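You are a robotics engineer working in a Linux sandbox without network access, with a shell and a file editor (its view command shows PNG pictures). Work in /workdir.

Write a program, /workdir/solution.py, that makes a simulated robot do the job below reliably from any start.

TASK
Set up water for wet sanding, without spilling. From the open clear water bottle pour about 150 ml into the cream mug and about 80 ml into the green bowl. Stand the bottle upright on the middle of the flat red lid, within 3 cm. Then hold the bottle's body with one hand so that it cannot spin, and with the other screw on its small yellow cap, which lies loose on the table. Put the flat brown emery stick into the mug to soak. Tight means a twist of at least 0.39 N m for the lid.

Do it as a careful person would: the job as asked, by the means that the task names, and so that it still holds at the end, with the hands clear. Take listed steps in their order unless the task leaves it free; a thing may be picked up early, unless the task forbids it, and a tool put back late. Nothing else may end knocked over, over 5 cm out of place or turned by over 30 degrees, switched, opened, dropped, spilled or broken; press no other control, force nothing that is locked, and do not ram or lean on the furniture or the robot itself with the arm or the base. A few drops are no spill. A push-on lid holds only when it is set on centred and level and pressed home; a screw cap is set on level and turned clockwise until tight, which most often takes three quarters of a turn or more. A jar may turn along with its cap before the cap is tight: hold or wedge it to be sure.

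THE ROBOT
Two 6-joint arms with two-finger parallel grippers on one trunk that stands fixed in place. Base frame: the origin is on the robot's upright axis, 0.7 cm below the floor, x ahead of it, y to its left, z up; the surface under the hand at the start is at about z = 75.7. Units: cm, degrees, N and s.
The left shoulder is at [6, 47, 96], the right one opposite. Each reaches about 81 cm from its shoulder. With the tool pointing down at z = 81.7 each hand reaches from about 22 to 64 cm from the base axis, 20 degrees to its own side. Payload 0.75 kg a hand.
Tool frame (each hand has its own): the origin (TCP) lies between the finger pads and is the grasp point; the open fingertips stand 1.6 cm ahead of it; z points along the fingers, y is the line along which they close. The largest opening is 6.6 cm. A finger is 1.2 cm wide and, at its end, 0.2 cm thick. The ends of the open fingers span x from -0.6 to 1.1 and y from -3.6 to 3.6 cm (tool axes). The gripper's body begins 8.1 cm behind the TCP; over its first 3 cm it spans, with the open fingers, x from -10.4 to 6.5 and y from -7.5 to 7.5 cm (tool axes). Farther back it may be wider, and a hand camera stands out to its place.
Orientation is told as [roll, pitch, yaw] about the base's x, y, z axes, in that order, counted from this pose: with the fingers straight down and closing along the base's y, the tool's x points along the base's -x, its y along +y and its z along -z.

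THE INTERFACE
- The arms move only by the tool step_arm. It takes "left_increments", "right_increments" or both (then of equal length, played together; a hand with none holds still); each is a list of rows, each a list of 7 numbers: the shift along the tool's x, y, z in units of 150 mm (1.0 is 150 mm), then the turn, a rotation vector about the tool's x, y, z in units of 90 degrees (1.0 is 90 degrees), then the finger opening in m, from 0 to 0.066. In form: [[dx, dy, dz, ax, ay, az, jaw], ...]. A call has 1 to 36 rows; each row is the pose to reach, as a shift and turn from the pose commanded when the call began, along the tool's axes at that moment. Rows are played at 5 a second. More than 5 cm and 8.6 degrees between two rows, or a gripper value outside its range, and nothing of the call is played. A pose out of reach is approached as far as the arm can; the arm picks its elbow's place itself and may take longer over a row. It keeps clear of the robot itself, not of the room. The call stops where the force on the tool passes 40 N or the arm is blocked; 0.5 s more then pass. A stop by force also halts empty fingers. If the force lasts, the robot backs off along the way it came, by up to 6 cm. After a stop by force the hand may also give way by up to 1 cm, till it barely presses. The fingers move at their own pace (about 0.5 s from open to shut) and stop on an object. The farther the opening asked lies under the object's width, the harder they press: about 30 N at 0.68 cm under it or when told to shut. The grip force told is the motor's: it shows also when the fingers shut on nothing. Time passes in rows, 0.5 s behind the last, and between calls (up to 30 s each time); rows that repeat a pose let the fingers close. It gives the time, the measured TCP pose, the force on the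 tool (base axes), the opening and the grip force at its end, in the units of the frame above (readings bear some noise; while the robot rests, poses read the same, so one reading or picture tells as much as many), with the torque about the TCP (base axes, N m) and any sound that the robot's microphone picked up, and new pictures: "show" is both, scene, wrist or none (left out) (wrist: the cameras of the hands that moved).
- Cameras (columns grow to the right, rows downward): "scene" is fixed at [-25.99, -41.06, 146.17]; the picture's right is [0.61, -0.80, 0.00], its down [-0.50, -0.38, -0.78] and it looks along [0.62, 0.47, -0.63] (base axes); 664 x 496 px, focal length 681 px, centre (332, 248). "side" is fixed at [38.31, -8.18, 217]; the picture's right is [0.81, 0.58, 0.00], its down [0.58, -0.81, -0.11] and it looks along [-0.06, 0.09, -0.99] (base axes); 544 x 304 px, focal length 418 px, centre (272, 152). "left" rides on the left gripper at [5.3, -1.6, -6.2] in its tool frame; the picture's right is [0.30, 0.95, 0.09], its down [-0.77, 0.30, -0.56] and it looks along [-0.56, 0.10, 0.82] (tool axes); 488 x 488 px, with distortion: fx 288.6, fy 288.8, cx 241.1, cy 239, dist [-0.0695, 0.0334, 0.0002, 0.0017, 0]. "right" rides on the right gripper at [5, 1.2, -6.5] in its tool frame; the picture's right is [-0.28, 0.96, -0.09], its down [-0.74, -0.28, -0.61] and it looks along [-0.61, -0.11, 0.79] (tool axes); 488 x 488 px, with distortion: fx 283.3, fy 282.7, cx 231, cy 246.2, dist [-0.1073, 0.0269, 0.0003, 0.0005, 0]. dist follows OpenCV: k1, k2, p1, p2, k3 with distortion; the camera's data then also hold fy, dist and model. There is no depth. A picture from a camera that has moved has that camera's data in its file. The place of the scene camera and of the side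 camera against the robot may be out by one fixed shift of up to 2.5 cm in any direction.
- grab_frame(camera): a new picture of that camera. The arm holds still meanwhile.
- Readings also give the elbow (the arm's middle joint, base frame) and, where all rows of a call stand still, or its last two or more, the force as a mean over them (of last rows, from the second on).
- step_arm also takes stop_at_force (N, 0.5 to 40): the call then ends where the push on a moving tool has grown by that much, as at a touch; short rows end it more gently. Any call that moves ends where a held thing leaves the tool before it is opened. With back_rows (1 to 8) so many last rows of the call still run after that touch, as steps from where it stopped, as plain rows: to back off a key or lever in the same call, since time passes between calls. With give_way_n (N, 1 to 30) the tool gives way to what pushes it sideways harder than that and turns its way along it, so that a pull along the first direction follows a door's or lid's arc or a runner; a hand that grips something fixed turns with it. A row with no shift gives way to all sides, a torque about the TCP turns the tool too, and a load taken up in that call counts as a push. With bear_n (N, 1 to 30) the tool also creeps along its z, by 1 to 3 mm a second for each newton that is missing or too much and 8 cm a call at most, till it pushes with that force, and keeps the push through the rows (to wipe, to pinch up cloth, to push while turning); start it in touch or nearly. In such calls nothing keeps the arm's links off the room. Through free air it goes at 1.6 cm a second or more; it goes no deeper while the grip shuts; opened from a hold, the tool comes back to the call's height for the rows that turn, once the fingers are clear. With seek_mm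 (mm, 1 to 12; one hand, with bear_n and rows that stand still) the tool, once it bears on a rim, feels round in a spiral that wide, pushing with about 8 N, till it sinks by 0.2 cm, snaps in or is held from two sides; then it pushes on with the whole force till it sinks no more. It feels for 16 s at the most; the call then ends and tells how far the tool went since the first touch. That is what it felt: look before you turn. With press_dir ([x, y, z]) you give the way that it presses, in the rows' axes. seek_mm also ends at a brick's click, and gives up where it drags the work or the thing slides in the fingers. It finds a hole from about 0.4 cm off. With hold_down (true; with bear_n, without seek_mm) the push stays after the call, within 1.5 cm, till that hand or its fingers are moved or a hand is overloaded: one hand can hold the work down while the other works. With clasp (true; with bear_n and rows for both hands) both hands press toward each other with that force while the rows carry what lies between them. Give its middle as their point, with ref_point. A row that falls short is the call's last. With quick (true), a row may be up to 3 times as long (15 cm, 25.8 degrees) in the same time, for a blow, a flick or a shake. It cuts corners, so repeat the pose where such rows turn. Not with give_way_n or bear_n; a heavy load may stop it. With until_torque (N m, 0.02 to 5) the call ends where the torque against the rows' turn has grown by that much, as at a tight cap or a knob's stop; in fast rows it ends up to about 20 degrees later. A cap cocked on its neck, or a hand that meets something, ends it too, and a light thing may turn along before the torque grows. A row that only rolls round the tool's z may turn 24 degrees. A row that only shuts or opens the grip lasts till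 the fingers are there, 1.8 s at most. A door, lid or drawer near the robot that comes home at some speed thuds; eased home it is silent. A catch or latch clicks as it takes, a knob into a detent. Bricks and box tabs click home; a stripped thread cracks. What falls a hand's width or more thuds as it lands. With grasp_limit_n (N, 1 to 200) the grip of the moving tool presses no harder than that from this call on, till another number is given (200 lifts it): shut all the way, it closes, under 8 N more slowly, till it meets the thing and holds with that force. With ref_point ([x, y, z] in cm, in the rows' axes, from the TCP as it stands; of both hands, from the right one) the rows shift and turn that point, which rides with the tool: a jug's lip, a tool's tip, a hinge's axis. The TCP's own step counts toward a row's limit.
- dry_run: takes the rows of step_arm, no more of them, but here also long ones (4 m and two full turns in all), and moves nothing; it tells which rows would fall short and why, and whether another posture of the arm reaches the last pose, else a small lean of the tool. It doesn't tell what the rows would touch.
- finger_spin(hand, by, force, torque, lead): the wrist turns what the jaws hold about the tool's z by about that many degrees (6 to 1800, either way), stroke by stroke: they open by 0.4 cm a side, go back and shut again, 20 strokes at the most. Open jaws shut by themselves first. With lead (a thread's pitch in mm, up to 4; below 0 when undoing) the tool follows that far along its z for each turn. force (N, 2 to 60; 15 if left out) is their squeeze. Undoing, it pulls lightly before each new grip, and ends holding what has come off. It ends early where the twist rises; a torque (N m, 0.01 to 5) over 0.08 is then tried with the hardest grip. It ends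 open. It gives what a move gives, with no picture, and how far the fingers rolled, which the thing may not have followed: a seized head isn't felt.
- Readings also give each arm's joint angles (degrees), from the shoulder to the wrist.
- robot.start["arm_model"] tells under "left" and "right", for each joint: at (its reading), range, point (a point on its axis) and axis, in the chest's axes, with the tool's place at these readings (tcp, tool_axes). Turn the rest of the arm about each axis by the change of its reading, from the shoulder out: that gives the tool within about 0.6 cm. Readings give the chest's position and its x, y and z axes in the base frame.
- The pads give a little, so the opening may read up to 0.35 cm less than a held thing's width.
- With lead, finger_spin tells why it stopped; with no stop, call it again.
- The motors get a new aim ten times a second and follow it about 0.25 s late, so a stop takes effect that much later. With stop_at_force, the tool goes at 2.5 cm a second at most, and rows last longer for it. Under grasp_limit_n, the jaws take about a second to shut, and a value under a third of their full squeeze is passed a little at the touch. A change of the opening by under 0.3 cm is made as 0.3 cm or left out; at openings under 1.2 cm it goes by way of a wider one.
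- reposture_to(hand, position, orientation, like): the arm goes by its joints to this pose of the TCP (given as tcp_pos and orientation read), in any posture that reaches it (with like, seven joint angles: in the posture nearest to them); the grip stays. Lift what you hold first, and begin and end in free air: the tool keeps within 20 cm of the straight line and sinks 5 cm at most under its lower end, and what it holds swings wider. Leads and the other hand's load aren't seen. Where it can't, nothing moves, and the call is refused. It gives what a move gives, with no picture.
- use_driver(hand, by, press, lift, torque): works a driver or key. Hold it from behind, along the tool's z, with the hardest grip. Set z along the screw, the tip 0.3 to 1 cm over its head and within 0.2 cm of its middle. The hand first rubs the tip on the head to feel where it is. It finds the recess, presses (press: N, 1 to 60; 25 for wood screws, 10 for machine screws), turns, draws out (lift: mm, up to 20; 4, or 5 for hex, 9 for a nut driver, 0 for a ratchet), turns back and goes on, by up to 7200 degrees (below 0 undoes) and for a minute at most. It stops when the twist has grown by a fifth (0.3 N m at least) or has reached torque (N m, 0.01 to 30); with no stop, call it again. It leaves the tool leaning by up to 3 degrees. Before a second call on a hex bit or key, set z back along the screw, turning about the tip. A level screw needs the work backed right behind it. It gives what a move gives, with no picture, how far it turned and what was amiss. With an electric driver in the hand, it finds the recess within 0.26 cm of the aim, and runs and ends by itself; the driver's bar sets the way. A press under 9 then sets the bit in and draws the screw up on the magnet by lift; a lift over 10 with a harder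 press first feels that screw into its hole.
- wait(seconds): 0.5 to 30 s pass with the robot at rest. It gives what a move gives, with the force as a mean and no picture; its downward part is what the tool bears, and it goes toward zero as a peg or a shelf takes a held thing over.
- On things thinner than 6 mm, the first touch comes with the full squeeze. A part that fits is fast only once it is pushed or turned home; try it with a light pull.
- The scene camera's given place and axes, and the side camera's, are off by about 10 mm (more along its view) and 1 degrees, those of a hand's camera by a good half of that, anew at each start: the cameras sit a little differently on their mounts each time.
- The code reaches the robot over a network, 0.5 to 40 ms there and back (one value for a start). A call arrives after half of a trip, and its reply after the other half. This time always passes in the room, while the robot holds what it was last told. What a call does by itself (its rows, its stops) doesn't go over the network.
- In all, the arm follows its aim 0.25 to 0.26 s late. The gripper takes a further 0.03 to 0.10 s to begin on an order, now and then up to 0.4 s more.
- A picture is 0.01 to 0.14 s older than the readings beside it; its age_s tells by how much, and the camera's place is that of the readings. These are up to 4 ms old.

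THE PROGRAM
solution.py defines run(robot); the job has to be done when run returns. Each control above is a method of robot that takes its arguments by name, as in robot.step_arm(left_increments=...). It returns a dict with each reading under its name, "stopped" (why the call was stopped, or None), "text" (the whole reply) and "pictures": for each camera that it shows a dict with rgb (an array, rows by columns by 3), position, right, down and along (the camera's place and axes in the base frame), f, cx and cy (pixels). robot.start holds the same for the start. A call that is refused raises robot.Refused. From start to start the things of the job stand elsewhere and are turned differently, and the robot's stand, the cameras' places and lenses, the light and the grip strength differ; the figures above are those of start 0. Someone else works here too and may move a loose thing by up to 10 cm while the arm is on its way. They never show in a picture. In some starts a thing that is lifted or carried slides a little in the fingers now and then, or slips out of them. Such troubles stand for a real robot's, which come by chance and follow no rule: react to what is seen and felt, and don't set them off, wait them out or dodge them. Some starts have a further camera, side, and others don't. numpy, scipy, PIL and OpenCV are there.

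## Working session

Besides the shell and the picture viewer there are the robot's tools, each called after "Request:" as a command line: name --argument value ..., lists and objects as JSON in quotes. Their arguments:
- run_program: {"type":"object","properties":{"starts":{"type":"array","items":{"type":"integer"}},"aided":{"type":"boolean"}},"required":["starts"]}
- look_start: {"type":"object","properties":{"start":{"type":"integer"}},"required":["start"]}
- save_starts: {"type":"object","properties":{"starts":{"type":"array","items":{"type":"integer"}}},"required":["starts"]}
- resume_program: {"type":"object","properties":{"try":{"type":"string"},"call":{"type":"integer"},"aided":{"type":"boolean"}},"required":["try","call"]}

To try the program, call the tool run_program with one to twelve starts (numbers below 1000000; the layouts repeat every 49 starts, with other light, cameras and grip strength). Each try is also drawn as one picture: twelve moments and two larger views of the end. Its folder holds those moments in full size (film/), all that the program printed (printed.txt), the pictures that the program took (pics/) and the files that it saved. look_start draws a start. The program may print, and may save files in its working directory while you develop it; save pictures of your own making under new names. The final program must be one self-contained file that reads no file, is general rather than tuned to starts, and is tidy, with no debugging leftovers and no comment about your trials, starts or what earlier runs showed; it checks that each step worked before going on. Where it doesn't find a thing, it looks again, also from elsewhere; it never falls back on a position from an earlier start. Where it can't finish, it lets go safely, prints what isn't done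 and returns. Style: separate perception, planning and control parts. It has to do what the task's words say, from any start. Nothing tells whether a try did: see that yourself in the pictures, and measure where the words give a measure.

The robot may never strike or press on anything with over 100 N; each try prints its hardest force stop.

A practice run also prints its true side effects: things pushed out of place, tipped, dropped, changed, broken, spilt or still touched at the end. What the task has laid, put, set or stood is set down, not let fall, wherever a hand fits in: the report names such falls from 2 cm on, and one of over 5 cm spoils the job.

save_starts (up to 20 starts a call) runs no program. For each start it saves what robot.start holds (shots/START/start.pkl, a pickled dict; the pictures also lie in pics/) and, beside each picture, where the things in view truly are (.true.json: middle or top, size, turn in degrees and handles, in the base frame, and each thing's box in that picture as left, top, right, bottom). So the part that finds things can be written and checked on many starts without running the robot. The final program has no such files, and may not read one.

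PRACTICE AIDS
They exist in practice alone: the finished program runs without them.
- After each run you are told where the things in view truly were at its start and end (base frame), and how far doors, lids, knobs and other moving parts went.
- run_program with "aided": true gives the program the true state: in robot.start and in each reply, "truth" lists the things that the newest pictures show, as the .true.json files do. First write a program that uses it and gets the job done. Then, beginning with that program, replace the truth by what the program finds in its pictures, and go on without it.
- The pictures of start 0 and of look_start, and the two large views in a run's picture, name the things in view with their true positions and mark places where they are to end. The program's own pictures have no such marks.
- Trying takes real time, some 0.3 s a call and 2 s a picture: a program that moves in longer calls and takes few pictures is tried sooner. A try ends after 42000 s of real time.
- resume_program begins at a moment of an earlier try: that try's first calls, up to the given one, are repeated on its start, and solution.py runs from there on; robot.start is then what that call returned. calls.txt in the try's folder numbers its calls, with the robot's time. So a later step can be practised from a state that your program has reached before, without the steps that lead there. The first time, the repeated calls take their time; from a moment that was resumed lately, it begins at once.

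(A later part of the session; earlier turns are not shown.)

```bash
cd /workdir/dev; cp sol035.py ../solution.py; grep -n -A22 'soak_stick()$' ../runs/037_start446/printed.txt | head -42 | cut -c1-330
```

```text
201:[331 t=450]  soak_stick()
202-[331 t=450]   bring(stick, ., mug)
203-[331 t=450]    take(stick, .)
204-[331 t=450]     pick_up(stick, Plan(11.4 right #2 [  19.   23.  136. -113.  -34.   37.]))
205-[332 t=456]     l travel([ 10.  -35.  115.  -16.2 -40.   12.7]) -> None dq=[-1.6 -0.5  1.2 -0.4 -0.9  1.7] q=[  8. -36. 116. -17. -41.  14.] F=[1.5, -1.3, -9.2] jaw=6.6 0.1 
206-[332 t=456]      reach(right, stick, Plan(11.4 right #2 [  19.   23.  136. -113.  -34.   37.]), 3.60)
207-[333 t=456]      r set_jaw(3.60, 1) -> None q=[ 10. -35. 115.  -3.  40.  87.] F=[8.4, 4.3, 8.7] jaw=3.64 0.1 
208-[334 t=463]      r travel([   8.4    7.4  136.2 -134.1  -46.    52.2]) -> None dq=[-0.7  0.2 -0.4 -0.8  0.3 -0.1] q=[   8.    8.  136. -135.  -46.   52.] F=[0.7, 2.5, 4.0] jaw=3.64 0.0 
209-[337 t=463]       glance(right, stick) -> True lid [ 0.6  0.4 -1. ] ri6sc9si9; bowl [0.5 0.4 0.1] sc10si10; mug [0.4 0.3 0.2] sc8si6; bottle [0.6 0.3 0.1] le6ri8sc10si9; stick [0.6 0.4 0.1] ri10sc7si8; slack [ 0.02 -0.   -0.12  0.31 -0.23 -0.04] 
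210-[338 t=466]      r line([ 31.9 -28.9  79.7]) -> None err=[ 0.11 -0.12 -0.05] [-0.1 -0.2 -0.2] q=[  16.   18.  136. -121.  -37.   43.] F=[-6.3, -3.8, 5.8] jaw=3.64 0.0 
211-[339 t=466]       glance(right, stick) -> True lid [ 0.6  0.4 -1. ] sc9si9ri3; bowl [0.5 0.4 0.1] sc10si10; mug [0.4 0.3 0.1] sc8si6; bottle [0.6 0.3 0. ] le6sc10si9; stick [0.7 0.6 0. ] ri10; slack [-0.04 -0.03 -0.07  0.01 -0.01  0.11] 
212-[340 t=467]      r line([ 32.  -28.6  79.7]) -> None err=[-0.02 -0.09 -0.1 ] [-0.3  0.   0.2] q=[  16.   18.  136. -121.  -37.   43.] F=[-9.8, -4.1, 6.2] jaw=3.64 0.1 
213-[341 t=470]      r line([ 31.8 -26.9  77.2]) -> None err=[ 0.23 -0.17  0.21] [ 0.3 -0.3 -0. ] q=[  19.   23.  135. -113.  -34.   36.] F=[-9.9, -14.2, 18.8] jaw=3.68 2.4 
214-[342 t=471]      r line([ 31.8 -26.9  77.2]) -> None err=[ 0.29 -0.16  0.23] [ 0.2 -0.2 -0.3] q=[  19.   23.  135. -113.  -34.   37.] F=[-11.4, -17.3, 22.4] jaw=3.72 3.4 
215-[343 t=472]      r line([ 31.8 -26.9  77.2]) -> None err=[ 0.24 -0.16  0.22] [ 0.3 -0.3 -0.2] q=[  19.   23.  135. -113.  -34.   36.] F=[2.0, -20.7, 31.2] jaw=3.72 3.7 
216-[344 t=473]       STOP stopped in row 3 (right hand): the force on the tool passed its limit at 49 N (the readings are from after the stop); the commanded pose is now the measured one
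217-[344 t=473]      r line([ 31.8 -26.9  77.2]) RAISED Stopped('stopped in row 3 (right hand): the force on the tool passed its limit at 49 N (the readings are from after the stop); the commanded pose is n
218-[344 t=473]      reach(right, stick, Plan(11.4 right #2 [  19.   23.  136. -113.  -34.   37.]), 3.60) RAISED Stopped('stopped in row 3 (right hand): the force on the tool passed its limit at 49 N (the readings are from after the stop); the commanded pose is n
219-[344 t=473]     pick_up(stick, Plan(11.4 right #2 [  19.   23.  136. -113.  -34.   37.])) RAISED Stopped('stopped in row 3 (right hand): the force on the tool passed its limit at 49 N (the readings are from after the stop); the commanded pose is n
220-[344 t=473]    take(stick, .) RAISED Stopped('stopped in row 3 (right hand): the force on the tool passed its limit at 49 N (the readings are from after the stop); the commanded pose is n
221-[344 t=473]   bring(stick, ., mug) RAISED Stopped('stopped in row 3 (right hand): the force on the tool passed its limit at 49 N (the readings are from after the stop); the commanded pose is n
222-[344 t=473]  soak_stick() RAISED Stopped('stopped in row 3 (right hand): the force on the tool passed its limit at 49 N (the readings are from after the stop); the commanded pose is n
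223-[344 t=473]  recover()
224:[344 t=473]  soak_stick()
225-[344 t=473]   bring(stick, ., mug)
226-[344 t=473]    take(stick, .)
227-[344 t=473]     pick_up(stick, Plan(11.3 right #2 [  20.   23.  135. -113.  -34.   37.]))
228-[344 t=473]      reach(right, stick, Plan(11.3 right #2 [  20.   23.  135. -113.  -34.   37.]), 3.60)
229-[345 t=475]      r travel([   9.1    7.9  136.2 -133.5  -45.6   52. ]) -> None dq=[-0.2 -0.4 -0.3 -0.  -0.3 -0.5] q=[   9.    8.  136. -134.  -46.   52.] F=[7.6, 2.9, -7.9] jaw=3.64 0.0 
230-[348 t=475]       glance(right, stick) -> True lid [ 0.6  0.4 -1. ] ri6sc9si9; bowl [0.5 0.4 0.1] sc10si10; mug [0.4 0.3 0.1] sc8si7; bottle [ 0.6  0.3 -0. ] le6ri8sc10si9; stick [0.6 0.4 0. ] ri10sc7si8; slack [ 0.01  0.06 -0.09  0.07 -0.2  -0.1 ] 
231-[349 t=478]      r line([ 31.9 -28.8  79.7]) -> None err=[0.23 0.1  0.15] [-0.2 -0.5 -0.6] q=[  16.   17.  136. -120.  -36.   43.] F=[-7.6, -3.9, 6.1] jaw=3.64 0.1 
232-[350 t=478]       glance(right, stick) -> True lid [ 0.6  0.4 -1. ] sc9si9ri4; bowl [0.5 0.4 0. ] sc10si10; mug [0.4 0.3 0.1] sc8si7; bottle [ 0.6  0.3 -0. ] le6sc10si9; stick [ 0.7  0.6 -0. ] ri10; slack [-0.06  0.01 -0.04 -0.02 -0.02 -0.01] 
233-[351 t=479]      r line([ 32.  -28.6  79.6]) -> None err=[0.03 0.08 0.07] [ 0.2 -0.   0.1] q=[  16.   18.  136. -120.  -37.   42.] F=[-10.6, -3.1, 4.6] jaw=3.64 0.1 
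234-[352 t=482]      r line([ 31.8 -26.9  77.2]) -> None err=[ 0.16 -0.13  0.29] [ 0.1 -0.1 -0.2] q=[  19.   23.  135. -113.  -34.   37.] F=[-8.9, -8.9, 13.4] jaw=3.56 0.1 
235-[353 t=483]      r line([ 31.8 -26.9  77.2]) -> None err=[ 0.23 -0.12  0.3 ] [ 0.2 -0.4 -0.1] q=[  19.   23.  135. -113.  -34.   36.] F=[-7.9, -14.2, 22.1] jaw=3.72 2.4 
236-[354 t=484]      r line([ 31.8 -26.9  77.2]) -> None err=[ 0.23 -0.12  0.3 ] [ 0.2 -0.6  0.1] q=[  19.   23.  135. -113.  -34.   36.] F=[-11.1, -19.6, 31.4] jaw=3.72 4.0 
237-[355 t=486]       STOP stopped in row 4 (right hand): the force on the tool passed its limit at 40 N (the readings are from after the stop); the commanded pose is now the measured one
238-[355 t=486]      r line([ 31.8 -26.9  77.2]) RAISED Stopped('stopped in row 4 (right hand): the force on the tool passed its limit at 40 N (the readings are from after the stop); the commanded pose is n
239-[355 t=486]      reach(right, stick, Plan(11.3 right #2 [  20.   23.  135. -113.  -34.   37.]), 3.60) RAISED Stopped('stopped in row 4 (right hand): the force on the tool passed its limit at 40 N (the readings are from after the stop); the commanded pose is n
240-[355 t=486]     pick_up(stick, Plan(11.3 right #2 [  20.   23.  135. -113.  -34.   37.])) RAISED Stopped('stopped in row 4 (right hand): the force on the tool passed its limit at 40 N (the readings are from after the stop); the commanded pose is n
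241-[355 t=486]    take(stick, .) RAISED Stopped('stopped in row 4 (right hand): the force on the tool passed its limit at 40 N (the readings are from after the stop); the commanded pose is n
242-[355 t=486]   bring(stick, ., mug) RAISED Stopped('stopped in row 4 (right hand): the force on the tool passed its limit at 40 N (the readings are from after the stop); the commanded pose is n
```

```bash
cd /workdir/dev; awk '/stand_bottle\(\)$/{p=1} /set_cap\(\)$/{exit} p' ../runs/037_start458/printed.txt | cut -c1-260 | grep -v -e 'set_jaw' | head -70
```

```text
[244 t=294]  stand_bottle()
[244 t=294]   bring(bottle, ., lid)
[244 t=294]    take(bottle, .)
[244 t=294]    take(bottle, .) -> (right,Plan(0.3 right #32 [ 63.  23. 127.  21. -43.  -6.]))  
[245 t=299]   l travel([ 10.  -35.  115.   65.8  31.5 108.6]) -> None dq=[ 0.4  1.  -0.5 -1.  -0.5  1.2] q=[ 10. -34. 114.  65.  31. 110.] F=[11.0, -2.8, 7.2] jaw=6.55 0.0 
[246 t=304]   r travel([ 65.9   6.7 139.   25.9 -39.1 -10.1]) -> None dq=[-0.   0.6  0.1 -0.6 -0.5  0.8] q=[ 66.   7. 139.  25. -40.  -9.] F=[2.5, 1.1, 6.5] jaw=5.17 18.2 
[249 t=304]    glance(right, lid) -> False lid [-0.  -0.3 -1. ] sc9si9; bowl [-0.1 -0.2  0.1] sc10si9; mug [ 0.  -0.3  0.1] sc7si6; cap [-0.  -0.3  0. ] sc9si10; bottle [16.4  8.4 -6.3] ; stick [ 0.  -0.3  0.1] sc10si8; slack [0. 0. 0. 0. 0. 0.] 
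[249 t=304]    find(lid)
[250 t=308]    l travel([ 46.2   0.6 125.7  67.5  30.1  75.8]) -> None dq=[-0.2 -0.4 -0.1 -0.2 -0.1 -0.2] q=[ 46.   0. 126.  67.  30.  76.] F=[2.7, 0.3, 6.6] jaw=6.55 0.1 
[253 t=308]    find(lid) -> None lid [-0.  -0.3 -1. ] le8sc9si8; bowl [-0.1 -0.2  0.1] ; mug [ 0.  -0.3  0.1] ; cap [-0.  -0.3  0. ] ; bottle [16.4  8.4 -6.2] ; stick [ 0.  -0.3  0.1]  
[253 t=308]   bring(bottle, ., lid) -> (right,Plan(0.3 right #32 [ 63.  23. 127.  21. -43.  -6.]))  
[253 t=308]   set_down(right, Plan(0.3 right #32 [ 63.  23. 127.  21. -43.  -6.]))
[254 t=312]   l travel([ 10.  -35.  115.   67.3  30.   75.6]) -> None dq=[-0.3  0.2  0.2  0.1  0.4 -0.4] q=[ 10. -35. 115.  67.  30.  75.] F=[2.6, -1.6, -5.0] jaw=6.55 0.2 
[255 t=314]   r travel([ 63.3  14.3 126.5  24.  -33.9 -10.5]) -> None dq=[-0.1 -0.   0.   0.1  0.2 -0.2] q=[ 63.  14. 126.  24. -34. -11.] F=[1.6, 1.7, 5.5] jaw=5.17 17.7 
[256 t=317]   r line([30.4 -3.5 90.2]) -> None err=[-0.04 -0.01  0.04] [-0.2 -0.4 -0.1] q=[ 63.  18. 128.  20. -35.  -4.] F=[1.9, 2.3, 5.0] jaw=5.17 18.0 
[257 t=320]   r line([30.4 -3.5 88.2]) -> None err=[-0.02  0.36  1.59] [ 2.2 -1.1  0.4] q=[ 62.  20. 128.  18. -40.  -1.] F=[-3.2, -1.9, 16.6] jaw=5.15 17.4 
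[257 t=320]    let_go(right)
[259 t=324]    r line([30.3 -3.3 95.2]) -> None err=[-0.07 -0.04 -0.61] [-0.4  0.6  0.1] q=[ 62.  12. 128.  21. -30.  -5.] F=[0.1, -0.8, -10.1] jaw=6.55 0.0 
[260 t=326]    r line([26.7 -8.2 95. ]) -> None err=[ 0.01 -0.06 -0.03] [-0.2  0.2  0.1] q=[ 65.   3. 140.  23. -34.  -5.] F=[8.5, 11.4, -5.9] jaw=6.55 0.0 
[263 t=326]   glance(right, bottle) -> True lid [-0.  -0.3 -0.9] le8sc9si9; bowl [-0.1 -0.2  0.1] sc10si9; mug [ 0.1 -0.4  0.2] ri7sc7si6; cap [-0.  -0.3  0.1] sc9si10; bottle [ 1.1 -0.1  0.4] si5ri8sc10; stick [ 0.  -0.3  0.1] sc10si8; slack [ 0.03  0.03  0.0
[263 t=326]  stand_bottle() RAISED Failed("the bottle stands off the lid's middle")
[263 t=326]  recover()
[263 t=326]  stand_bottle()
[263 t=326]   bring(bottle, ., lid)
[263 t=326]    take(bottle, .)
[263 t=326]     pick_up(bottle, Plan(0.3 right #0 [ 57.  27. 129.   3. -49.   3.]))
[263 t=326]      reach(right, bottle, Plan(0.3 right #0 [ 57.  27. 129.   3. -49.   3.]), 6.60)
[264 t=329]      r travel([ 56.9   6.3 141.4   2.1 -41.7   4. ]) -> None dq=[ 0.1 -0.1  0.3  0.2 -0.9 -0.2] q=[ 57.   6. 142.   2. -43.   4.] F=[-6.7, -8.1, 3.3] jaw=6.55 0.0 
[267 t=329]       glance(right, bottle) -> True lid [-0.  -0.3 -0.9] le8sc9si9; bowl [-0.1 -0.2  0.1] sc10si9; mug [ 0.1 -0.4  0.2] ri5sc7si6; cap [ 0.  -0.3  0.1] sc8si10; bottle [ 1.1 -0.1  0.4] ri9sc10si6; stick [ 0.  -0.3  0.1] sc10si7; slack [ 0.04  0.01 
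[268 t=332]      r line([31.5 -3.4 94.6]) -> None err=[-0.11  0.16 -0.19] [-0.5 -0.1  0.2] q=[ 57.  14. 128.   2. -36.   4.] F=[-6.5, -9.1, 1.8] jaw=6.55 0.1 
[269 t=332]       glance(right, bottle) -> True lid [-0.  -0.3 -0.9] le8sc9si9; bowl [-0.1 -0.2  0.1] sc10si9; mug [ 0.1 -0.4  0.2] sc7si6ri4; cap [ 0.  -0.4  0.1] sc8si10; bottle [ 1.2 -0.   0.4] ri6; stick [ 0.  -0.3  0.1] sc10si7; slack [-0.01  0.01  0.01 -
[270 t=334]      r line([31.6 -3.3 94.6]) -> None err=[ 0.13  0.03 -0.12] [-0.2  0.3 -0.2] q=[ 57.  14. 128.   2. -36.   4.] F=[-0.5, 3.3, -8.1] jaw=6.55 0.0 
[271 t=338]      r line([31.6 -3.3 87.6]) -> None err=[0.08 0.07 0.28] [0.4 0.2 0. ] q=[ 57.  26. 128.   2. -49.   4.] F=[-5.6, -7.2, 6.7] jaw=6.55 0.2 
[272 t=339]      r line([31.6 -3.3 87.6]) -> None err=[0.04 0.02 0.07] [ 0.4 -0.   0.1] q=[ 57.  27. 128.   2. -50.   4.] F=[2.1, 2.3, 6.9] jaw=6.58 0.1 
[272 t=339]      reach(right, bottle, Plan(0.3 right #0 [ 57.  27. 129.   3. -49.   3.]), 6.60) -> True  
[273 t=341]      grasp(right, bottle) -> None grip [-0.01  0.    9.98] 
[274 t=344]     r line([31.6 -3.4 94.6]) -> None err=[-0.01 -0.01  0.53] [ 0.1 -0.5 -0.2] q=[ 57.  14. 128.   3. -37.   3.] F=[1.9, 0.5, -11.3] jaw=5.15 17.9 
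[274 t=344]    take(bottle, .) -> (right,Plan(0.1 right #33 [ 57.  29. 125.  -2. -48.   6.]))  
[275 t=345]   r travel([ 55.4   8.9 138.3  -4.4 -41.7   7.7]) -> None dq=[ 0.1  0.   0.1  0.3 -0.3 -0.3] q=[ 56.   9. 138.  -4. -42.   7.] F=[5.2, 10.4, -10.5] jaw=5.15 19.2 
[278 t=345]    glance(right, lid) -> False lid [ 0.  -0.4 -0.9] sc10si9; bowl [-0.1 -0.2  0.1] sc10si9; mug [ 0.1 -0.4  0.2] ri6sc7si6; cap [ 0.  -0.4  0.1] sc9si10; bottle [ 3.2  4.8 -6.5] ; stick [ 0.  -0.3  0.1] sc10si7; slack [ 0.01 -0.   -0.   -0.    0.1 
[278 t=345]    find(lid)
[279 t=350]    l travel([ 46.2   0.8 125.5  67.2  30.2  76.1]) -> None dq=[ 0.4 -0.2 -0.2 -0.1 -0.7  0.3] q=[ 47.   1. 125.  67.  30.  76.] F=[0.4, 0.0, 5.1] jaw=6.55 0.1 
[282 t=350]    find(lid) -> None lid [ 0.  -0.4 -0.9] le9sc10si9; bowl [-0.1 -0.2  0.1] ; mug [ 0.1 -0.4  0.2] ri6; cap [ 0.  -0.4  0.1] ; bottle [ 3.2  4.8 -6.5] ; stick [ 0.  -0.3  0.1]  
[282 t=350]   bring(bottle, ., lid) -> (right,Plan(0.1 right #33 [ 57.  29. 125.  -2. -48.   6.]))  cpu 1.2
[282 t=350]   set_down(right, Plan(0.1 right #33 [ 57.  29. 125.  -2. -48.   6.]))
[283 t=354]   l travel([ 10.  -35.  115.   67.1  29.5  76.4]) -> None dq=[-0.3  0.4 -0.2 -0.4  0.5  0.5] q=[ 10. -35. 115.  67.  30.  77.] F=[1.7, -2.7, -6.4] jaw=6.55 0.1 
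[284 t=356]   r travel([ 56.6  16.4 125.4  -3.6 -36.3   8. ]) -> None dq=[-0.2  0.3  0.1 -0.1 -0.   0.1] q=[ 56.  17. 126.  -4. -36.   8.] F=[-6.4, -10.5, 1.9] jaw=5.15 18.6 
[285 t=358]   r line([31.9 -0.9 88.5]) -> None err=[0.02 0.05 0.04] [ 0.2  0.1 -0. ] q=[ 57.  27. 123.  -1. -44.   3.] F=[-3.8, -9.0, 6.5] jaw=5.15 18.0 
[286 t=361]   r line([31.9 -0.9 86.5]) -> None err=[-0.    0.47  1.14] [ 1.4 -0.5  0.2] q=[ 58.  30. 122.  -0. -47.   3.] F=[-4.4, -5.9, 11.1] jaw=5.12 17.4 
[286 t=361]    let_go(right)
[288 t=366]    r line([31.9 -0.6 94.8]) -> None err=[-0.11  0.02 -0.6 ] [-0.7  0.2  0.5] q=[ 58.  18. 123.  -3. -35.   5.] F=[-1.6, 2.1, -10.2] jaw=6.6 0.1 
[289 t=368]    r line([29.2 -5.9 94.6]) -> None err=[-0.03 -0.01 -0.13] [-0.1  0.2 -0.3] q=[ 57.  10. 136.  -2. -41.   4.] F=[6.4, 9.3, -8.6] jaw=6.6 0.1 
[292 t=368]   glance(right, bottle) -> True lid [ 0.  -0.4 -0.9] le9sc8si9; bowl [-0.1 -0.2  0.1] sc10si9; mug [ 0.1 -0.4  0.2] ri5sc7si6; cap [ 0.  -0.3  0.1] sc9si10; bottle [ 0.3 -0.1  0.2] ri9sc10si6; stick [ 0.1 -0.3  0.1] sc10si7; slack [ 0.01 -0.01 -0.0
```

```bash
cd /workdir; ls; wc -l src/*; cat src/70_arm*
```

```text
dev
pics
runs
shots
snaps
solution.py
src
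start0
tmp
    22 src/00_head.py
    24 src/05_facts.py
   172 src/10_geometry.py
   355 src/20_pictures.py
    59 src/25_water.py
   307 src/30_world.py
   215 src/50_room.py
   251 src/60_moves.py
   145 src/70_arm.py
   236 src/80_job.py
   248 src/90_steps.py
  2034 total
# ---------------------------------------------------------------- control: one arm

class Stopped(Failed):
    """A move ended early."""


class Link:
    """The robot, with its newest readings."""

    def __init__(self, robot):
        self.robot, self.readings = robot, robot.start

    def call(self, name, **arguments):
        try:
            reply = getattr(self.robot, name)(**arguments)
        except self.robot.Refused as refusal:
            raise Failed(f"the robot refused {name}: {refusal}")
        if "left_tcp_pos" in reply:
            self.readings = reply
        return reply


class Arm(Limb):
    """Moves an arm, making up for the friction and the sag of its soft joints."""

    def __init__(self, side, world, link):
        super().__init__(side, world)
        self.link, self.other = link, None
        self.read()
        self.jaw, self.senses = min(self.opening, OPEN), np.zeros(6)
        self.aim, self.command = self.joints, self.joints + self.lead(self.joints)

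    def lead(self, joints):
        """How far the command has to lie ahead of the joints, given the senses in which they last turned."""
        droop = self.droop(joints)
        friction = [0.1, 0.4 + 0.45 * abs(droop), 0.35, 0.12, 0.24, 0.1]
        return self.senses * friction - [0, droop, 0.35, 0, 0, 0]

    def read(self):
        self.joints, self.opening = read_joints(self.link.readings, self.side), self.reading("opening")

    def reading(self, name):
        return self.link.readings[f"{self.side}_{name}"]

    def call(self, name, **arguments):
        reply = self.link.call(name, **arguments)
        self.read()
        self.other.read()
        if "commanded pose is now the measured" in reply["text"]:
            self.command = self.aim = self.joints
        return reply

    def step(self, moves, **options):
        """Play rows, given as shifts and turns from the commanded pose."""
        rows = np.c_[moves / np.repeat([15, 90], 3), np.full(len(moves), self.jaw / 100)]
        return self.call("step_arm", **{self.side + "_increments": rows.round(6).tolist()}, **options)

    def play(self, path, free=True):
        """Go through joint readings, one to a row. In free air, what is left over corrects later commands."""
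        commands = [self.command]
        for wanted in path:
            moving = np.abs(wanted - self.aim) > 0.04
            self.senses = np.where(moving, np.sign(wanted - self.aim), self.senses)
            self.aim = np.where(moving, wanted, self.aim)
            command = self.aim + self.lead(wanted)
            rows = int(self.efforts(np.array([commands[-1], command]), 4.7, 8.2)[0]) + 1
            commands += list(np.linspace(commands[-1], command, rows + 1)[1:])
        commands = commands[1:] + commands[-1:]
        for part in np.array_split(commands, -(-len(commands) // 36)):
            moves = small_vector(inv(self.kinematics.forward(self.command)) @ self.kinematics.forward(part))
            self.command = part[-1]
            stopped = self.step(moves)["stopped"]
            if stopped:
                self.command = self.aim = self.joints
                raise Stopped(stopped)
        if free:
            miss = self.joints - self.aim
            miss = miss - np.clip(0.35 * miss, -0.15, 0.15)
            self.command, self.aim = self.command + miss, self.aim + miss

    def efforts(self, path, shift, spin):
        """How many rows each piece of a joint path takes, at so many cm and degrees to the row."""
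        tools = self.kinematics.forward(path)
        moves = small_vector(inv(tools[:-1]) @ tools[1:])
        swings = np.abs(np.diff(path, axis=0)).max(axis=1)
        return np.max([norm(moves[:, :3], axis=1) / shift, norm(moves[:, 3:], axis=1) / spin, swings / 12], axis=0)

    def glide(self, corners, pace, free=True):
        """Go through the corners of a joint path at `pace` cm a row, starting and ending gently."""
        path = np.vstack([np.linspace(a, b, 12) for a, b in zip(corners, corners[1:])])
        done = np.r_[0, np.cumsum(self.efforts(path, pace, min(3 * pace, 7)))]
        rows = np.arange(int(done[-1]) + 3)
        speeds = np.minimum(np.minimum(rows, rows[::-1]) + 1, 3)
        times = np.cumsum(speeds) / speeds.sum() * done[-1]
        self.play(np.stack([np.interp(times, done, angles) for angles in path.T], axis=1), free)

    def follow(self, tools):
        """Joint readings for poses of the tool, in the arm's present posture."""
        path = self.solve(tools, self.bend)
        if self.kinematics.margin(path).min() < 0 or np.abs(np.diff(path, axis=0, prepend=[self.joints])).max() > 60:
            raise Failed(f"a move is out of the {self.side} arm's reach")
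        return path

    def line(self, *tools, pace=1.5, free=True):
        self.glide(self.follow(through([self.tool, self.tool, *tools], 1.0, 3.0)), pace, free)

    def settle(self, tool, within=0.12):
        for _ in range(3):
            if norm(self.tool[:3, 3] - tool[:3, 3]) > within:
                self.line(tool)

    def travel(self, goal):
        """Go to a posture by a clear way."""
        for attempt in range(4):
            if np.abs(self.joints - goal).max() < (6 if attempt else 1):
                return
            corners = route(self, Room(self.world, [self.load, self.other.load], self.other), goal)
            try:
                self.glide(corners, (2.0 if self.load else 3.2) / (1 + attempt))
            except Stopped:
                if self.load and not self.grips_something():
                    raise
        if np.abs(self.joints - goal).max() > 6:
            raise Failed(f"the {self.side} arm is held up on its way")

    def park(self):
        if np.abs(self.joints - PARKED)[:3].max() > 4:
            self.travel(np.r_[PARKED[:3], np.clip(self.joints[3:], [-170, -40, -170], [170, 40, 170])])

    def roll(self, degrees, per_row, **options):
        """Turn the last joint alone. Tells whether the torque asked for ended the turn."""
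        angles = np.linspace(0, degrees, int(abs(degrees) / per_row) + 2)[1:]
        change = np.eye(6)[5] * MIRROR[self.side] * degrees
        self.command, self.aim = self.command + change, self.aim + change
        stopped = self.step(np.outer(angles, np.eye(6)[5]), **options)["stopped"]
        return "torque" in (stopped or "")

    def set_jaw(self, opening, rows=3, **options):
        self.jaw = opening
        self.step(np.zeros((rows, 6)), **options)

    def grips_something(self):
        return abs(self.opening - WIDTHS[self.load]) < 0.9
```

```bash
cd /workdir; cat src/80_job*
```

```text
# ---------------------------------------------------------------- control: looking and handling

# The bottle's thin wall bears no harder grip.
SQUEEZES = {"bottle": 22, "cap": 24, "stick": 20}
# A bottle that has slid down until the fingers are near its shoulder is gripped anew.
HIGHEST_SAFE_GRIP = 12.2


class Worker:
    """Both arms and all cameras: finds things, picks them up and sets them down."""

    def __init__(self, robot):
        self.link = Link(robot)
        self.world = World({side: Kinematics(side, robot.start) for side in MIRROR})
        self.arms = {side: Arm(side, self.world, self.link) for side in MIRROR}
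        for side, arm in self.arms.items():
            arm.other = self.arms[OTHER[side]]
        self.fixed = [source for source in robot.start["pictures"] if source not in MIRROR]
        self.sure_of = None

    def snap(self, *sources):
        for picture in self.world.slack:
            picture.tints.clear()
        replies = [(source, self.link.call("grab_frame", camera=source)) for source in sources]
        return [self.world.develop(source, reply["pictures"][source], self.link.readings) for source, reply in replies]

    def pictures(self, *sources):
        """New pictures, in which what another hand carries is left out."""
        pictures = self.snap(*sources)
        for picture, arm in itertools.product(pictures, self.arms.values()):
            if arm.load and arm.side != picture.source:
                picture.hide(carry(arm.held, OUTLINES[arm.load]), 2)
        return pictures

    def survey(self):
        """Look over the table from above with both hands until every thing is found."""
        world, start = self.world, self.link.readings
        pictures = [world.develop(source, data, start) for source, data in start["pictures"].items()]
        world.build(pictures)
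        for spread in (10, 25, 45):
            middle = np.median([world.foot(name) for name in world.places] or [[38, 0, NOMINAL_TABLE]], axis=0)
            for arm in self.arms.values():
                arm.other.park()
                seen_from = []
                for across in np.linspace(spread, -spread, 5):
                    target = middle + across * EY
                    plan = plan_view(arm, target, (42, 52, 65), (60, 72, 48, 38), arm.other, unlike=seen_from)
                    if plan.side:
                        arm.travel(plan.joints[0])
                        seen_from.append(arm.joints)
                        pictures += self.pictures(arm.side)
            arm.park()
            pictures += self.pictures(*self.fixed)
            world.build(pictures)
            if len(world.places) == len(SHAPES):
                break
        else:
            raise Failed("not found: " + ", ".join(set(SHAPES) - set(world.places)))
        for name in ("mug", "stick"):
            world.find_handle(name, pictures)
        world.learn_cloth(pictures)
        world.map_table(pictures)

    def glance(self, arm, name, fixed=True):
        """Update the world by new pictures. Tells whether this hand's camera shows the thing."""
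        world = self.world
        pictures = self.pictures(arm.side, *(self.fixed if fixed else ()))
        if arm.load:
            seen = seen_in_hand(pictures[0], arm.load, arm.held)
            arm.hold(arm.load, arm.grip if seen is None else inv(seen) @ arm.tool)
        world.put(name, *world.places[name].where)
        shown = False
        for thing in sorted(set(world.places) - {arm.load, arm.other.load}):
            before = world.places[thing]
            found = world.observe(thing, pictures, within=12)
            shown |= thing == name and any(sighting.picture is pictures[0] for sighting in found)
            if world.places[thing] is not before and thing in world.handles:
                world.find_handle(thing, pictures)
        world.adjust()
        return shown

    def find(self, name):
        """Look for a thing around its last place, from ever farther off, until a hand camera shows it."""
        world, pictures, seen_from = self.world, [], []
        for distance in (28, 32, 40, 50, 55, 60):
            plan = cheapest(plan_view(arm, world.frame(name)[:3, 3], (distance, distance + 10), (65, 80, 50, 36),
                                      arm.other, name, [q for side, q in seen_from if side == arm.side])
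                            for arm in self.arms.values() if arm.jaw > 0)
            if plan.side:
                self.arms[plan.side].travel(plan.joints[0])
                seen_from.append((plan.side, plan.joints[0]))
                pictures += self.pictures(plan.side)
            found = world.observe(name, pictures + self.pictures(*self.fixed), within=distance / 2, needed=0.7)
            if any(sighting.picture.source in MIRROR for sighting in found):
                break
        if not found:
            raise Failed(f"the {name} is not to be seen")
        self.sure_of = name
        world.adjust()
        if name in world.handles:
            world.find_handle(name, pictures)

    def locate(self, arm, name):
        if not self.glance(arm, name):
            self.find(name)

    def look_around(self, arm, point, subject):
        """Pictures of a point from two sides."""
        pictures = []
        for _ in range(2):
            plan = plan_view(arm, point, (20, 27, 35), (25, 40), arm.other, subject, [p.joints for p in pictures])
            if plan.side:
                arm.travel(plan.joints[0])
            pictures += self.pictures(arm.side)
        return pictures

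    def reach(self, arm, name, plan, opening):
        """Bring the open fingers round a thing, guided by the hand camera. Tells whether it was still there."""
        world, way = self.world, inv(self.world.stand(name)) @ plan.tools
        if abs(arm.opening - opening) > 0.3:
            arm.set_jaw(opening, 1)
        arm.travel(plan.joints[0])
        for stage in (0, 1):
            shown = self.glance(arm, name, fixed=stage == 0) or stage == 1 or self.sure_of == name
            near, grip = world.stand(name) @ way[1:3]
            if not shown or norm(small_vector(inv(grip) @ plan.tools[2]) / np.repeat([1, 5], 3)) > 1.3:
                arm.line(plan.tools[0])
                self.find(name)
                return False
            arm.line(near, pace=1.0)
        self.sure_of = None
        arm.settle(near, 0.2)
        arm.line(grip, pace=0.5)
        arm.settle(grip, 0.2)
        return True

    def grasp(self, arm, name):
        arm.set_jaw(0, 5, grasp_limit_n=SQUEEZES[name])
        grip = inv(self.world.stand(name)) @ arm.tool
        if not SHAPES[name].long:
            grip = spun(EZ, 90 - heading(grip[:3, 1])) @ grip
        arm.hold(name, shifted(grip, -grip[1, 3] * EY))

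    def let_go(self, arm, plan=None):
        """Open the fingers and draw back the way they came."""
        way = plan.tools if plan else way_to_grip(arm.load, arm.grip)
        look, near = arm.tool @ inv(way[2]) @ way[:2]
        arm.set_jaw(OPENINGS.get(arm.load) or min(arm.opening + 1.5, OPEN))
        arm.hold(None, None)
        arm.line(near, pace=0.6)
        arm.line(look)

    def pick_up(self, name, plan):
        arm = self.arms[plan.side]
        arm.other.park()
        if not self.reach(arm, name, plan, OPENINGS[name]):
            return
        self.grasp(arm, name)
        if arm.grips_something():
            arm.line(shifted(arm.tool, 7 * EZ), pace=1.0)
        if not arm.grips_something():
            self.let_go(arm)
            self.find(name)

    def set_down(self, arm, plan):
        """Set the thing held on its stand and let go of it."""
        stand = plan.tools[2] @ inv(arm.grip)
        arm.other.park()
        arm.travel(plan.joints[1])
        arm.line(shifted(plan.tools[2], 1.2 * EZ), pace=1.0)
        arm.settle(shifted(plan.tools[2], 1.2 * EZ), 0.2)
        arm.line(shifted(plan.tools[2], -(0.8 if arm.load == "bottle" else 0.15) * EZ), pace=0.25, free=False)
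        height = stand[2, 3] - self.world.table_height
        self.world.put(arm.load, *arm.held[:2, 3], height * (height > 1), heading(stand[:3, 0]))
        if arm.load in self.world.handles:
            self.world.handles[arm.load] = heading(stand[:3, 0])
        self.let_go(arm)

    def take(self, name, use):
        """Get a thing into a hand that can make this use of it, setting it down for a new grip if need be."""
        arms = list(self.arms.values())
        for tries in range(8):
            holder = next((arm for arm in arms if arm.load == name), None)
            if holder:
                direct, plan = use(holder), Plan()
                if name == "bottle" and holder.grip[2, 3] > HIGHEST_SAFE_GRIP:
                    direct = direct._replace(cost=direct.cost + 100)
                if direct.cost > 100 or (tries < 3 and direct.cost > min(use_costs(holder.other, name, use)) + 5):
                    plan = relay(arms, name, use, free_stands(self.world, name))(holder)
                if not (plan.side or direct.side):
                    plan = plan_putting_aside(holder)
                if plan.cost < direct.cost + 7 * (name != "bottle"):
                    self.set_down(holder, plan)
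                elif direct.side:
                    return holder, direct
            else:
                plan = plan_taking(arms, name, use)
                if plan.side:
                    self.pick_up(name, plan)
            if not plan.side:
                break
        raise Failed(f"the {name} could not be taken in a way that serves")

    def bring(self, name, use, target):
        """Carry a thing to where its use begins, and correct the plan by a look at it and at the target."""
        for _ in range(4):
            arm, plan = self.take(name, use)
            way = shifted(plan.tools @ inv(arm.grip), -self.world.foot(target))
            arm.other.park()
            arm.travel(plan.joints[0])
            self.locate(arm, target)
            tools = shifted(way, self.world.foot(target)) @ arm.grip
            if norm(tools[-1] - plan.tools[-1]) < 1.5:
                return arm, plan._replace(tools=tools)
        raise Failed(f"the {name} could not be brought to the {target}")

    def recover(self):
        """After a step went wrong, look for anything that has left the fingers."""
        for arm in self.arms.values():
            name = arm.load
            if name and not arm.grips_something():
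                self.world.put(name, *arm.held[:2, 3], yaw=heading(arm.held[:3, 0]))
                arm.hold(None, None).set_jaw(OPEN)
                arm.line(shifted(arm.tool, 5 * EZ))
                self.find(name)

    def retire(self):
        """Set down on bare cloth whatever is still held, and draw both arms back."""
        for arm in sorted(self.arms.values(), key=lambda arm: not arm.load):
            with suppress(*MISHAPS):
                plan = plan_putting_aside(arm) if arm.load else Plan()
                if plan.side:
                    self.set_down(arm, plan)
            with suppress(*MISHAPS):
                arm.park()
```

```bash
cd /workdir; cat src/90_steps*
```

```text
# ---------------------------------------------------------------- control: the steps of the job

class Job(Worker):
    def __init__(self, robot):
        super().__init__(robot)
        self.poured, self.dry_tilt = dict.fromkeys(PORTIONS, 0.0), 66.0

    def make_room(self):
        """Lay the cap or the stick aside if the bottle, once on the lid, might keep the hands from it."""
        arms = list(self.arms.values())
        for name, use in (("cap", plan_capping), ("stick", plan_soaking)):
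            later = self.world.supposing("bottle", *bottle_stand(self.world)[:2, 3], LID_HEIGHT, margin=0.5)
            takers = [arm.supposing(world=later) for arm in arms]
            if not plan_taking(takers, name, use).side:
                aside = relay(takers, name, use, free_stands(self.world, name))
                if any(plan_grasp(arm, name, aside).side for arm in arms):
                    self.set_down(*self.take(name, aside))

    def pour(self, vessel):
        """One hand tips the bottle while the other hand's camera reads the level; a short portion is topped up."""
        world = self.world
        arm, plan = self.bring("bottle", pouring(self.arms.values(), vessel), vessel)
        watcher, planned = arm.other, world.foot(vessel)
        toward, spin = (choices[plan.index] for choices in POUR_CHOICES)
        view = plan_watching(watcher, vessel, toward, arm.supposing(joints=plan.joints))
        if not view.side:
            raise Failed(f"the free hand cannot look into the {vessel}")
        watcher.travel(view.joints[0])
        arm.line(plan.tools[0])
        if not self.glance(watcher, vessel, fixed=False) or norm(world.foot(vessel) - planned) > 2:
            raise Failed(f"the {vessel} is not where it was")
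        earlier = [world.newest[watcher.side], *self.pictures(*[watcher.side] * 4)]
        gauge = Gauge(vessel, world.foot(vessel), earlier, self.poured[vessel])
        for enough in (0.92, 0.9, 0.88, 0.85):
            self.tip(arm, gauge, lambda tilts: tipped_bottle(world, vessel, toward, spin, tilts) @ arm.grip)
            arm.call("wait", seconds=2)
            self.poured[vessel] = np.median([self.measure(arm, gauge) for _ in range(3)])
            if self.poured[vessel] > enough * PORTIONS[vessel]:
                return
        raise Failed(f"the {vessel} got only about {self.poured[vessel]:.0f} ml")

    def measure(self, arm, gauge):
        """The vessel's content, by a new picture from the hand that does not hold the bottle."""
        picture = self.pictures(arm.other.side)[0]
        if not gauge.shows_vessel(picture):
            raise Failed(f"the {gauge.vessel} is no longer seen under the bottle")
        return gauge.read(picture)

    def tip(self, arm, gauge, tools_at):
        """Tip the bottle a little further with each picture, more slowly toward the end, and then back."""
        vessel = gauge.vessel
        first, last = LIP_WAYS[vessel][[0, -1], 0]
        tilt, readings = self.dry_tilt, [self.poured[vessel]]
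        try:
            arm.line(*tools_at(np.linspace(first, tilt, 8)), pace=1.0)
            for _ in range(120):
                self.poured[vessel], flow = trend(readings)
                missing = PORTIONS[vessel] - self.poured[vessel]
                if missing < AFTERFLOWS[vessel] * flow or tilt > last + 3:
                    break
                if flow > 2:
                    self.dry_tilt = tilt - 4
                wanted = np.clip(missing / 6, 4, 9)
                ml_per_degree = np.interp(tilt, (72, 80), (7, 20))
                tilt += np.clip(2 * wanted - flow, 0, wanted) / ml_per_degree
                arm.play(arm.follow(tools_at(np.array([tilt]))), free=False)
                readings.append(self.measure(arm, gauge))
        finally:
            arm.play(arm.follow(tools_at(np.linspace(tilt - 5, first, 8))))

    def on_lid(self):
        """Whether the bottle stands free, near the lid's middle and where it was meant to."""
        offsets = self.world.foot("bottle") - [self.world.foot("lid"), bottle_stand(self.world)[:3, 3]]
        held = any(arm.load == "bottle" for arm in self.arms.values())
        return not held and all(norm(offsets[:, :2], axis=1) < [2.7, 1.2])

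    def stand_bottle(self):
        if self.on_lid():
            return
        arm, plan = self.bring("bottle", plan_standing, "lid")
        self.set_down(arm, plan)
        self.locate(arm, "bottle")
        if not self.on_lid():
            raise Failed("the bottle stands off the lid's middle")

    def set_cap(self):
        """One hand sets the cap on the neck while the other looks on from the side."""
        world = self.world
        arm, plan = self.bring("cap", plan_capping, "bottle")
        view = plan_side_view(arm.other, arm.supposing(joints=plan.joints))
        if view.side:
            arm.other.travel(view.joints[0])
        self.dab(arm, plan.tools[1:])
        self.let_go(arm, plan)
        world.put("cap", *world.foot("bottle")[:2])
        with suppress(Failed):
            if is_seated(self.cap_offset(world.stand("bottle") @ pose(CAP_SEAT * EZ))):
                del world.places["cap"]
                world.shapes["bottle"] = CAPPED_BOTTLE
                return
        self.find("cap")
        raise Failed("the cap did not stay on the neck")

    def cap_offset(self, expected):
        return cap_on_neck(self.snap(*MIRROR), expected, self.world.stand("bottle"))

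    def dab(self, arm, way):
        """Dab the cap on the neck, correcting the aim each time, until it sinks over the rim."""
        arm.line(way[0], shifted(way[1], 1.3 * EZ), pace=0.4)
        way = shifted(way, arm.tool[:3, 3] - self.cap_offset(arm.held)[:3, 3] - way[1, :3, 3])
        for spot in [*circle(0, 0, 5), *circle(0.15, 0, 7)]:
            arm.line(shifted(way[0], spot), pace=0.5)
            arm.line(shifted(way[1], spot - 0.35 * EZ), pace=0.25, free=False)
            cap = self.cap_offset(arm.held)
            if is_seated(cap):
                return
            way = shifted(way, (spot - cap[:3, 3]) * [0.75, 0.75, 0])
        arm.line(way[0], pace=0.5)
        raise Failed("the cap does not sink over the neck")

    def screw_cap(self):
        """One hand holds the bottle where it stands while the other turns the cap."""
        hold = cheapest(plan_steadying(arm, arm.other) for arm in self.arms.values())
        if not hold.side or any(arm.load for arm in self.arms.values()):
            return self.screw_cap_aloft()
        holder = self.arms[hold.side]
        holder.other.park()
        if not self.reach(holder, "bottle", hold, OPEN):
            raise Failed("the bottle was not where it had been")
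        try:
            holder.set_jaw(0, 5, grasp_limit_n=SQUEEZES["bottle"])
            self.turn_cap(holder)
        finally:
            self.let_go(holder, hold)
        self.locate(holder, "bottle")

    def screw_cap_aloft(self):
        """Where only one hand reaches the lid, it holds the bottle out to the other."""
        holder, plan = self.take("bottle", plan_offering)
        holder.travel(plan.joints[2])
        grip, taken_from = holder.grip, self.world.places["bottle"]
        self.world.put("bottle", *holder.held[:3, 3] - self.world.table_height * EZ)
        holder.hold(None, None)
        try:
            self.find("bottle")
            self.turn_cap(holder)
        finally:
            holder.hold("bottle", grip)
            self.world.places["bottle"] = taken_from

    def turn_cap(self, holder):
        spinner = holder.other
        for _ in range(3):
            plan = plan_screwing(spinner, holder)
            if abs(holder.opening - WIDTHS["bottle"]) > 0.9 or not plan.side:
                raise Failed("the bottle is not held well")
            self.sure_of = "bottle"
            if self.reach(spinner, "bottle", plan, OPENINGS["cap"]):
                break
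        else:
            raise Failed("the cap was not seen on the bottle")
        try:
            self.tighten(spinner)
        finally:
            self.let_go(spinner, plan)
            spinner.park()

    def stroke(self, arm, seat, degrees, squeeze, torque):
        """Turn the cap once and take the open fingers back. Tells how far it went and whether the torque was met."""
        arm.settle(seat, 0.25)
        arm.set_jaw(0, 4, grasp_limit_n=squeeze)
        if abs(arm.opening - WIDTHS["cap"]) > 0.4:
            raise Failed("the fingers missed the cap")
        before = arm.joints[5]
        met = arm.roll(degrees, abs(degrees) / 8, until_torque=torque)
        turned = (arm.joints[5] - before) * MIRROR[arm.side]
        arm.set_jaw(4.0, 2)
        arm.roll(-turned, 15)
        return turned, met

    def tighten(self, arm):
        """Run the cap down with a light grip, then twist it home with a firm one. If it binds early, back off first."""
        seat, total = arm.tool, 0.0
        for _ in range(20):
            turned, met = self.stroke(arm, shifted(seat, -min(total, 270) / 900 * EZ), STROKE, 15, 0.15)
            total += turned
            if met and total > 130:
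                break
            if met:
                for _ in range(int(total / STROKE) + 2):
                    self.stroke(arm, seat, -STROKE, 20, 0.6)
                total = 0.0
        else:
            raise Failed("the cap does not run down its thread")
        if not any(self.stroke(arm, shifted(seat, -0.3 * EZ), 18, 45, torque)[1]
                   for torque in CAP_TORQUE * np.array([1, 1, 0.94, 0.88])):
            raise Failed("the cap does not get tight")

    def soak_stick(self):
        arm, plan = self.bring("stick", plan_soaking, "mug")
        arm.other.park()
        arm.line(plan.tools[0])
        arm.line(*plan.tools[1:3], pace=0.8, free=False)
        if not arm.grips_something():
            raise Failed("the stick left the fingers")
        mug, yaw = self.world.foot("mug"), heading(arm.held[:3, 0])
        arm.set_jaw(OPENINGS["stick"], 5)
        arm.hold(None, None).line(plan.tools[3], pace=0.8)
        arm.set_jaw(OPEN)
        self.world.put("stick", *mug[:2], 15.0, yaw)
        self.world.handles["stick"] = yaw
        if not shows_stick(self.look_around(arm, mug + 12 * EZ, "stick"), mug):
            self.world.put("stick", *mug[:2])
            self.find("stick")
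            raise Failed("the stick does not stand in the mug")

    def attempt(self, step):
        """Do a step, trying again if it goes wrong."""
        for tries_left in range(4, -1, -1):
            try:
                return step()
            except MISHAPS:
                with suppress(*MISHAPS):
                    self.recover()
                if not tries_left:
                    raise


def run(robot):
    job = Job(robot)
    steps = [("find the things", job.survey),
             ("make room", job.make_room),
             ("pour into the mug", partial(job.pour, "mug")),
             ("pour into the bowl", partial(job.pour, "bowl")),
             ("stand the bottle on the lid", job.stand_bottle),
             ("set the cap on", job.set_cap),
             ("screw the cap tight", job.screw_cap),
             ("leave the bottle on the lid's middle", job.stand_bottle),
             ("put the stick into the mug", job.soak_stick)]
    try:
        while steps:
            job.attempt(steps[0][1])
            del steps[0]
        print("Done: about {mug:.0f} ml in the mug and {bowl:.0f} ml in the bowl.".format(**job.poured))
    except MISHAPS as failure:
        print(f"Not done: {', '.join(name for name, _ in steps)} ({failure}).")
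    job.retire()
```

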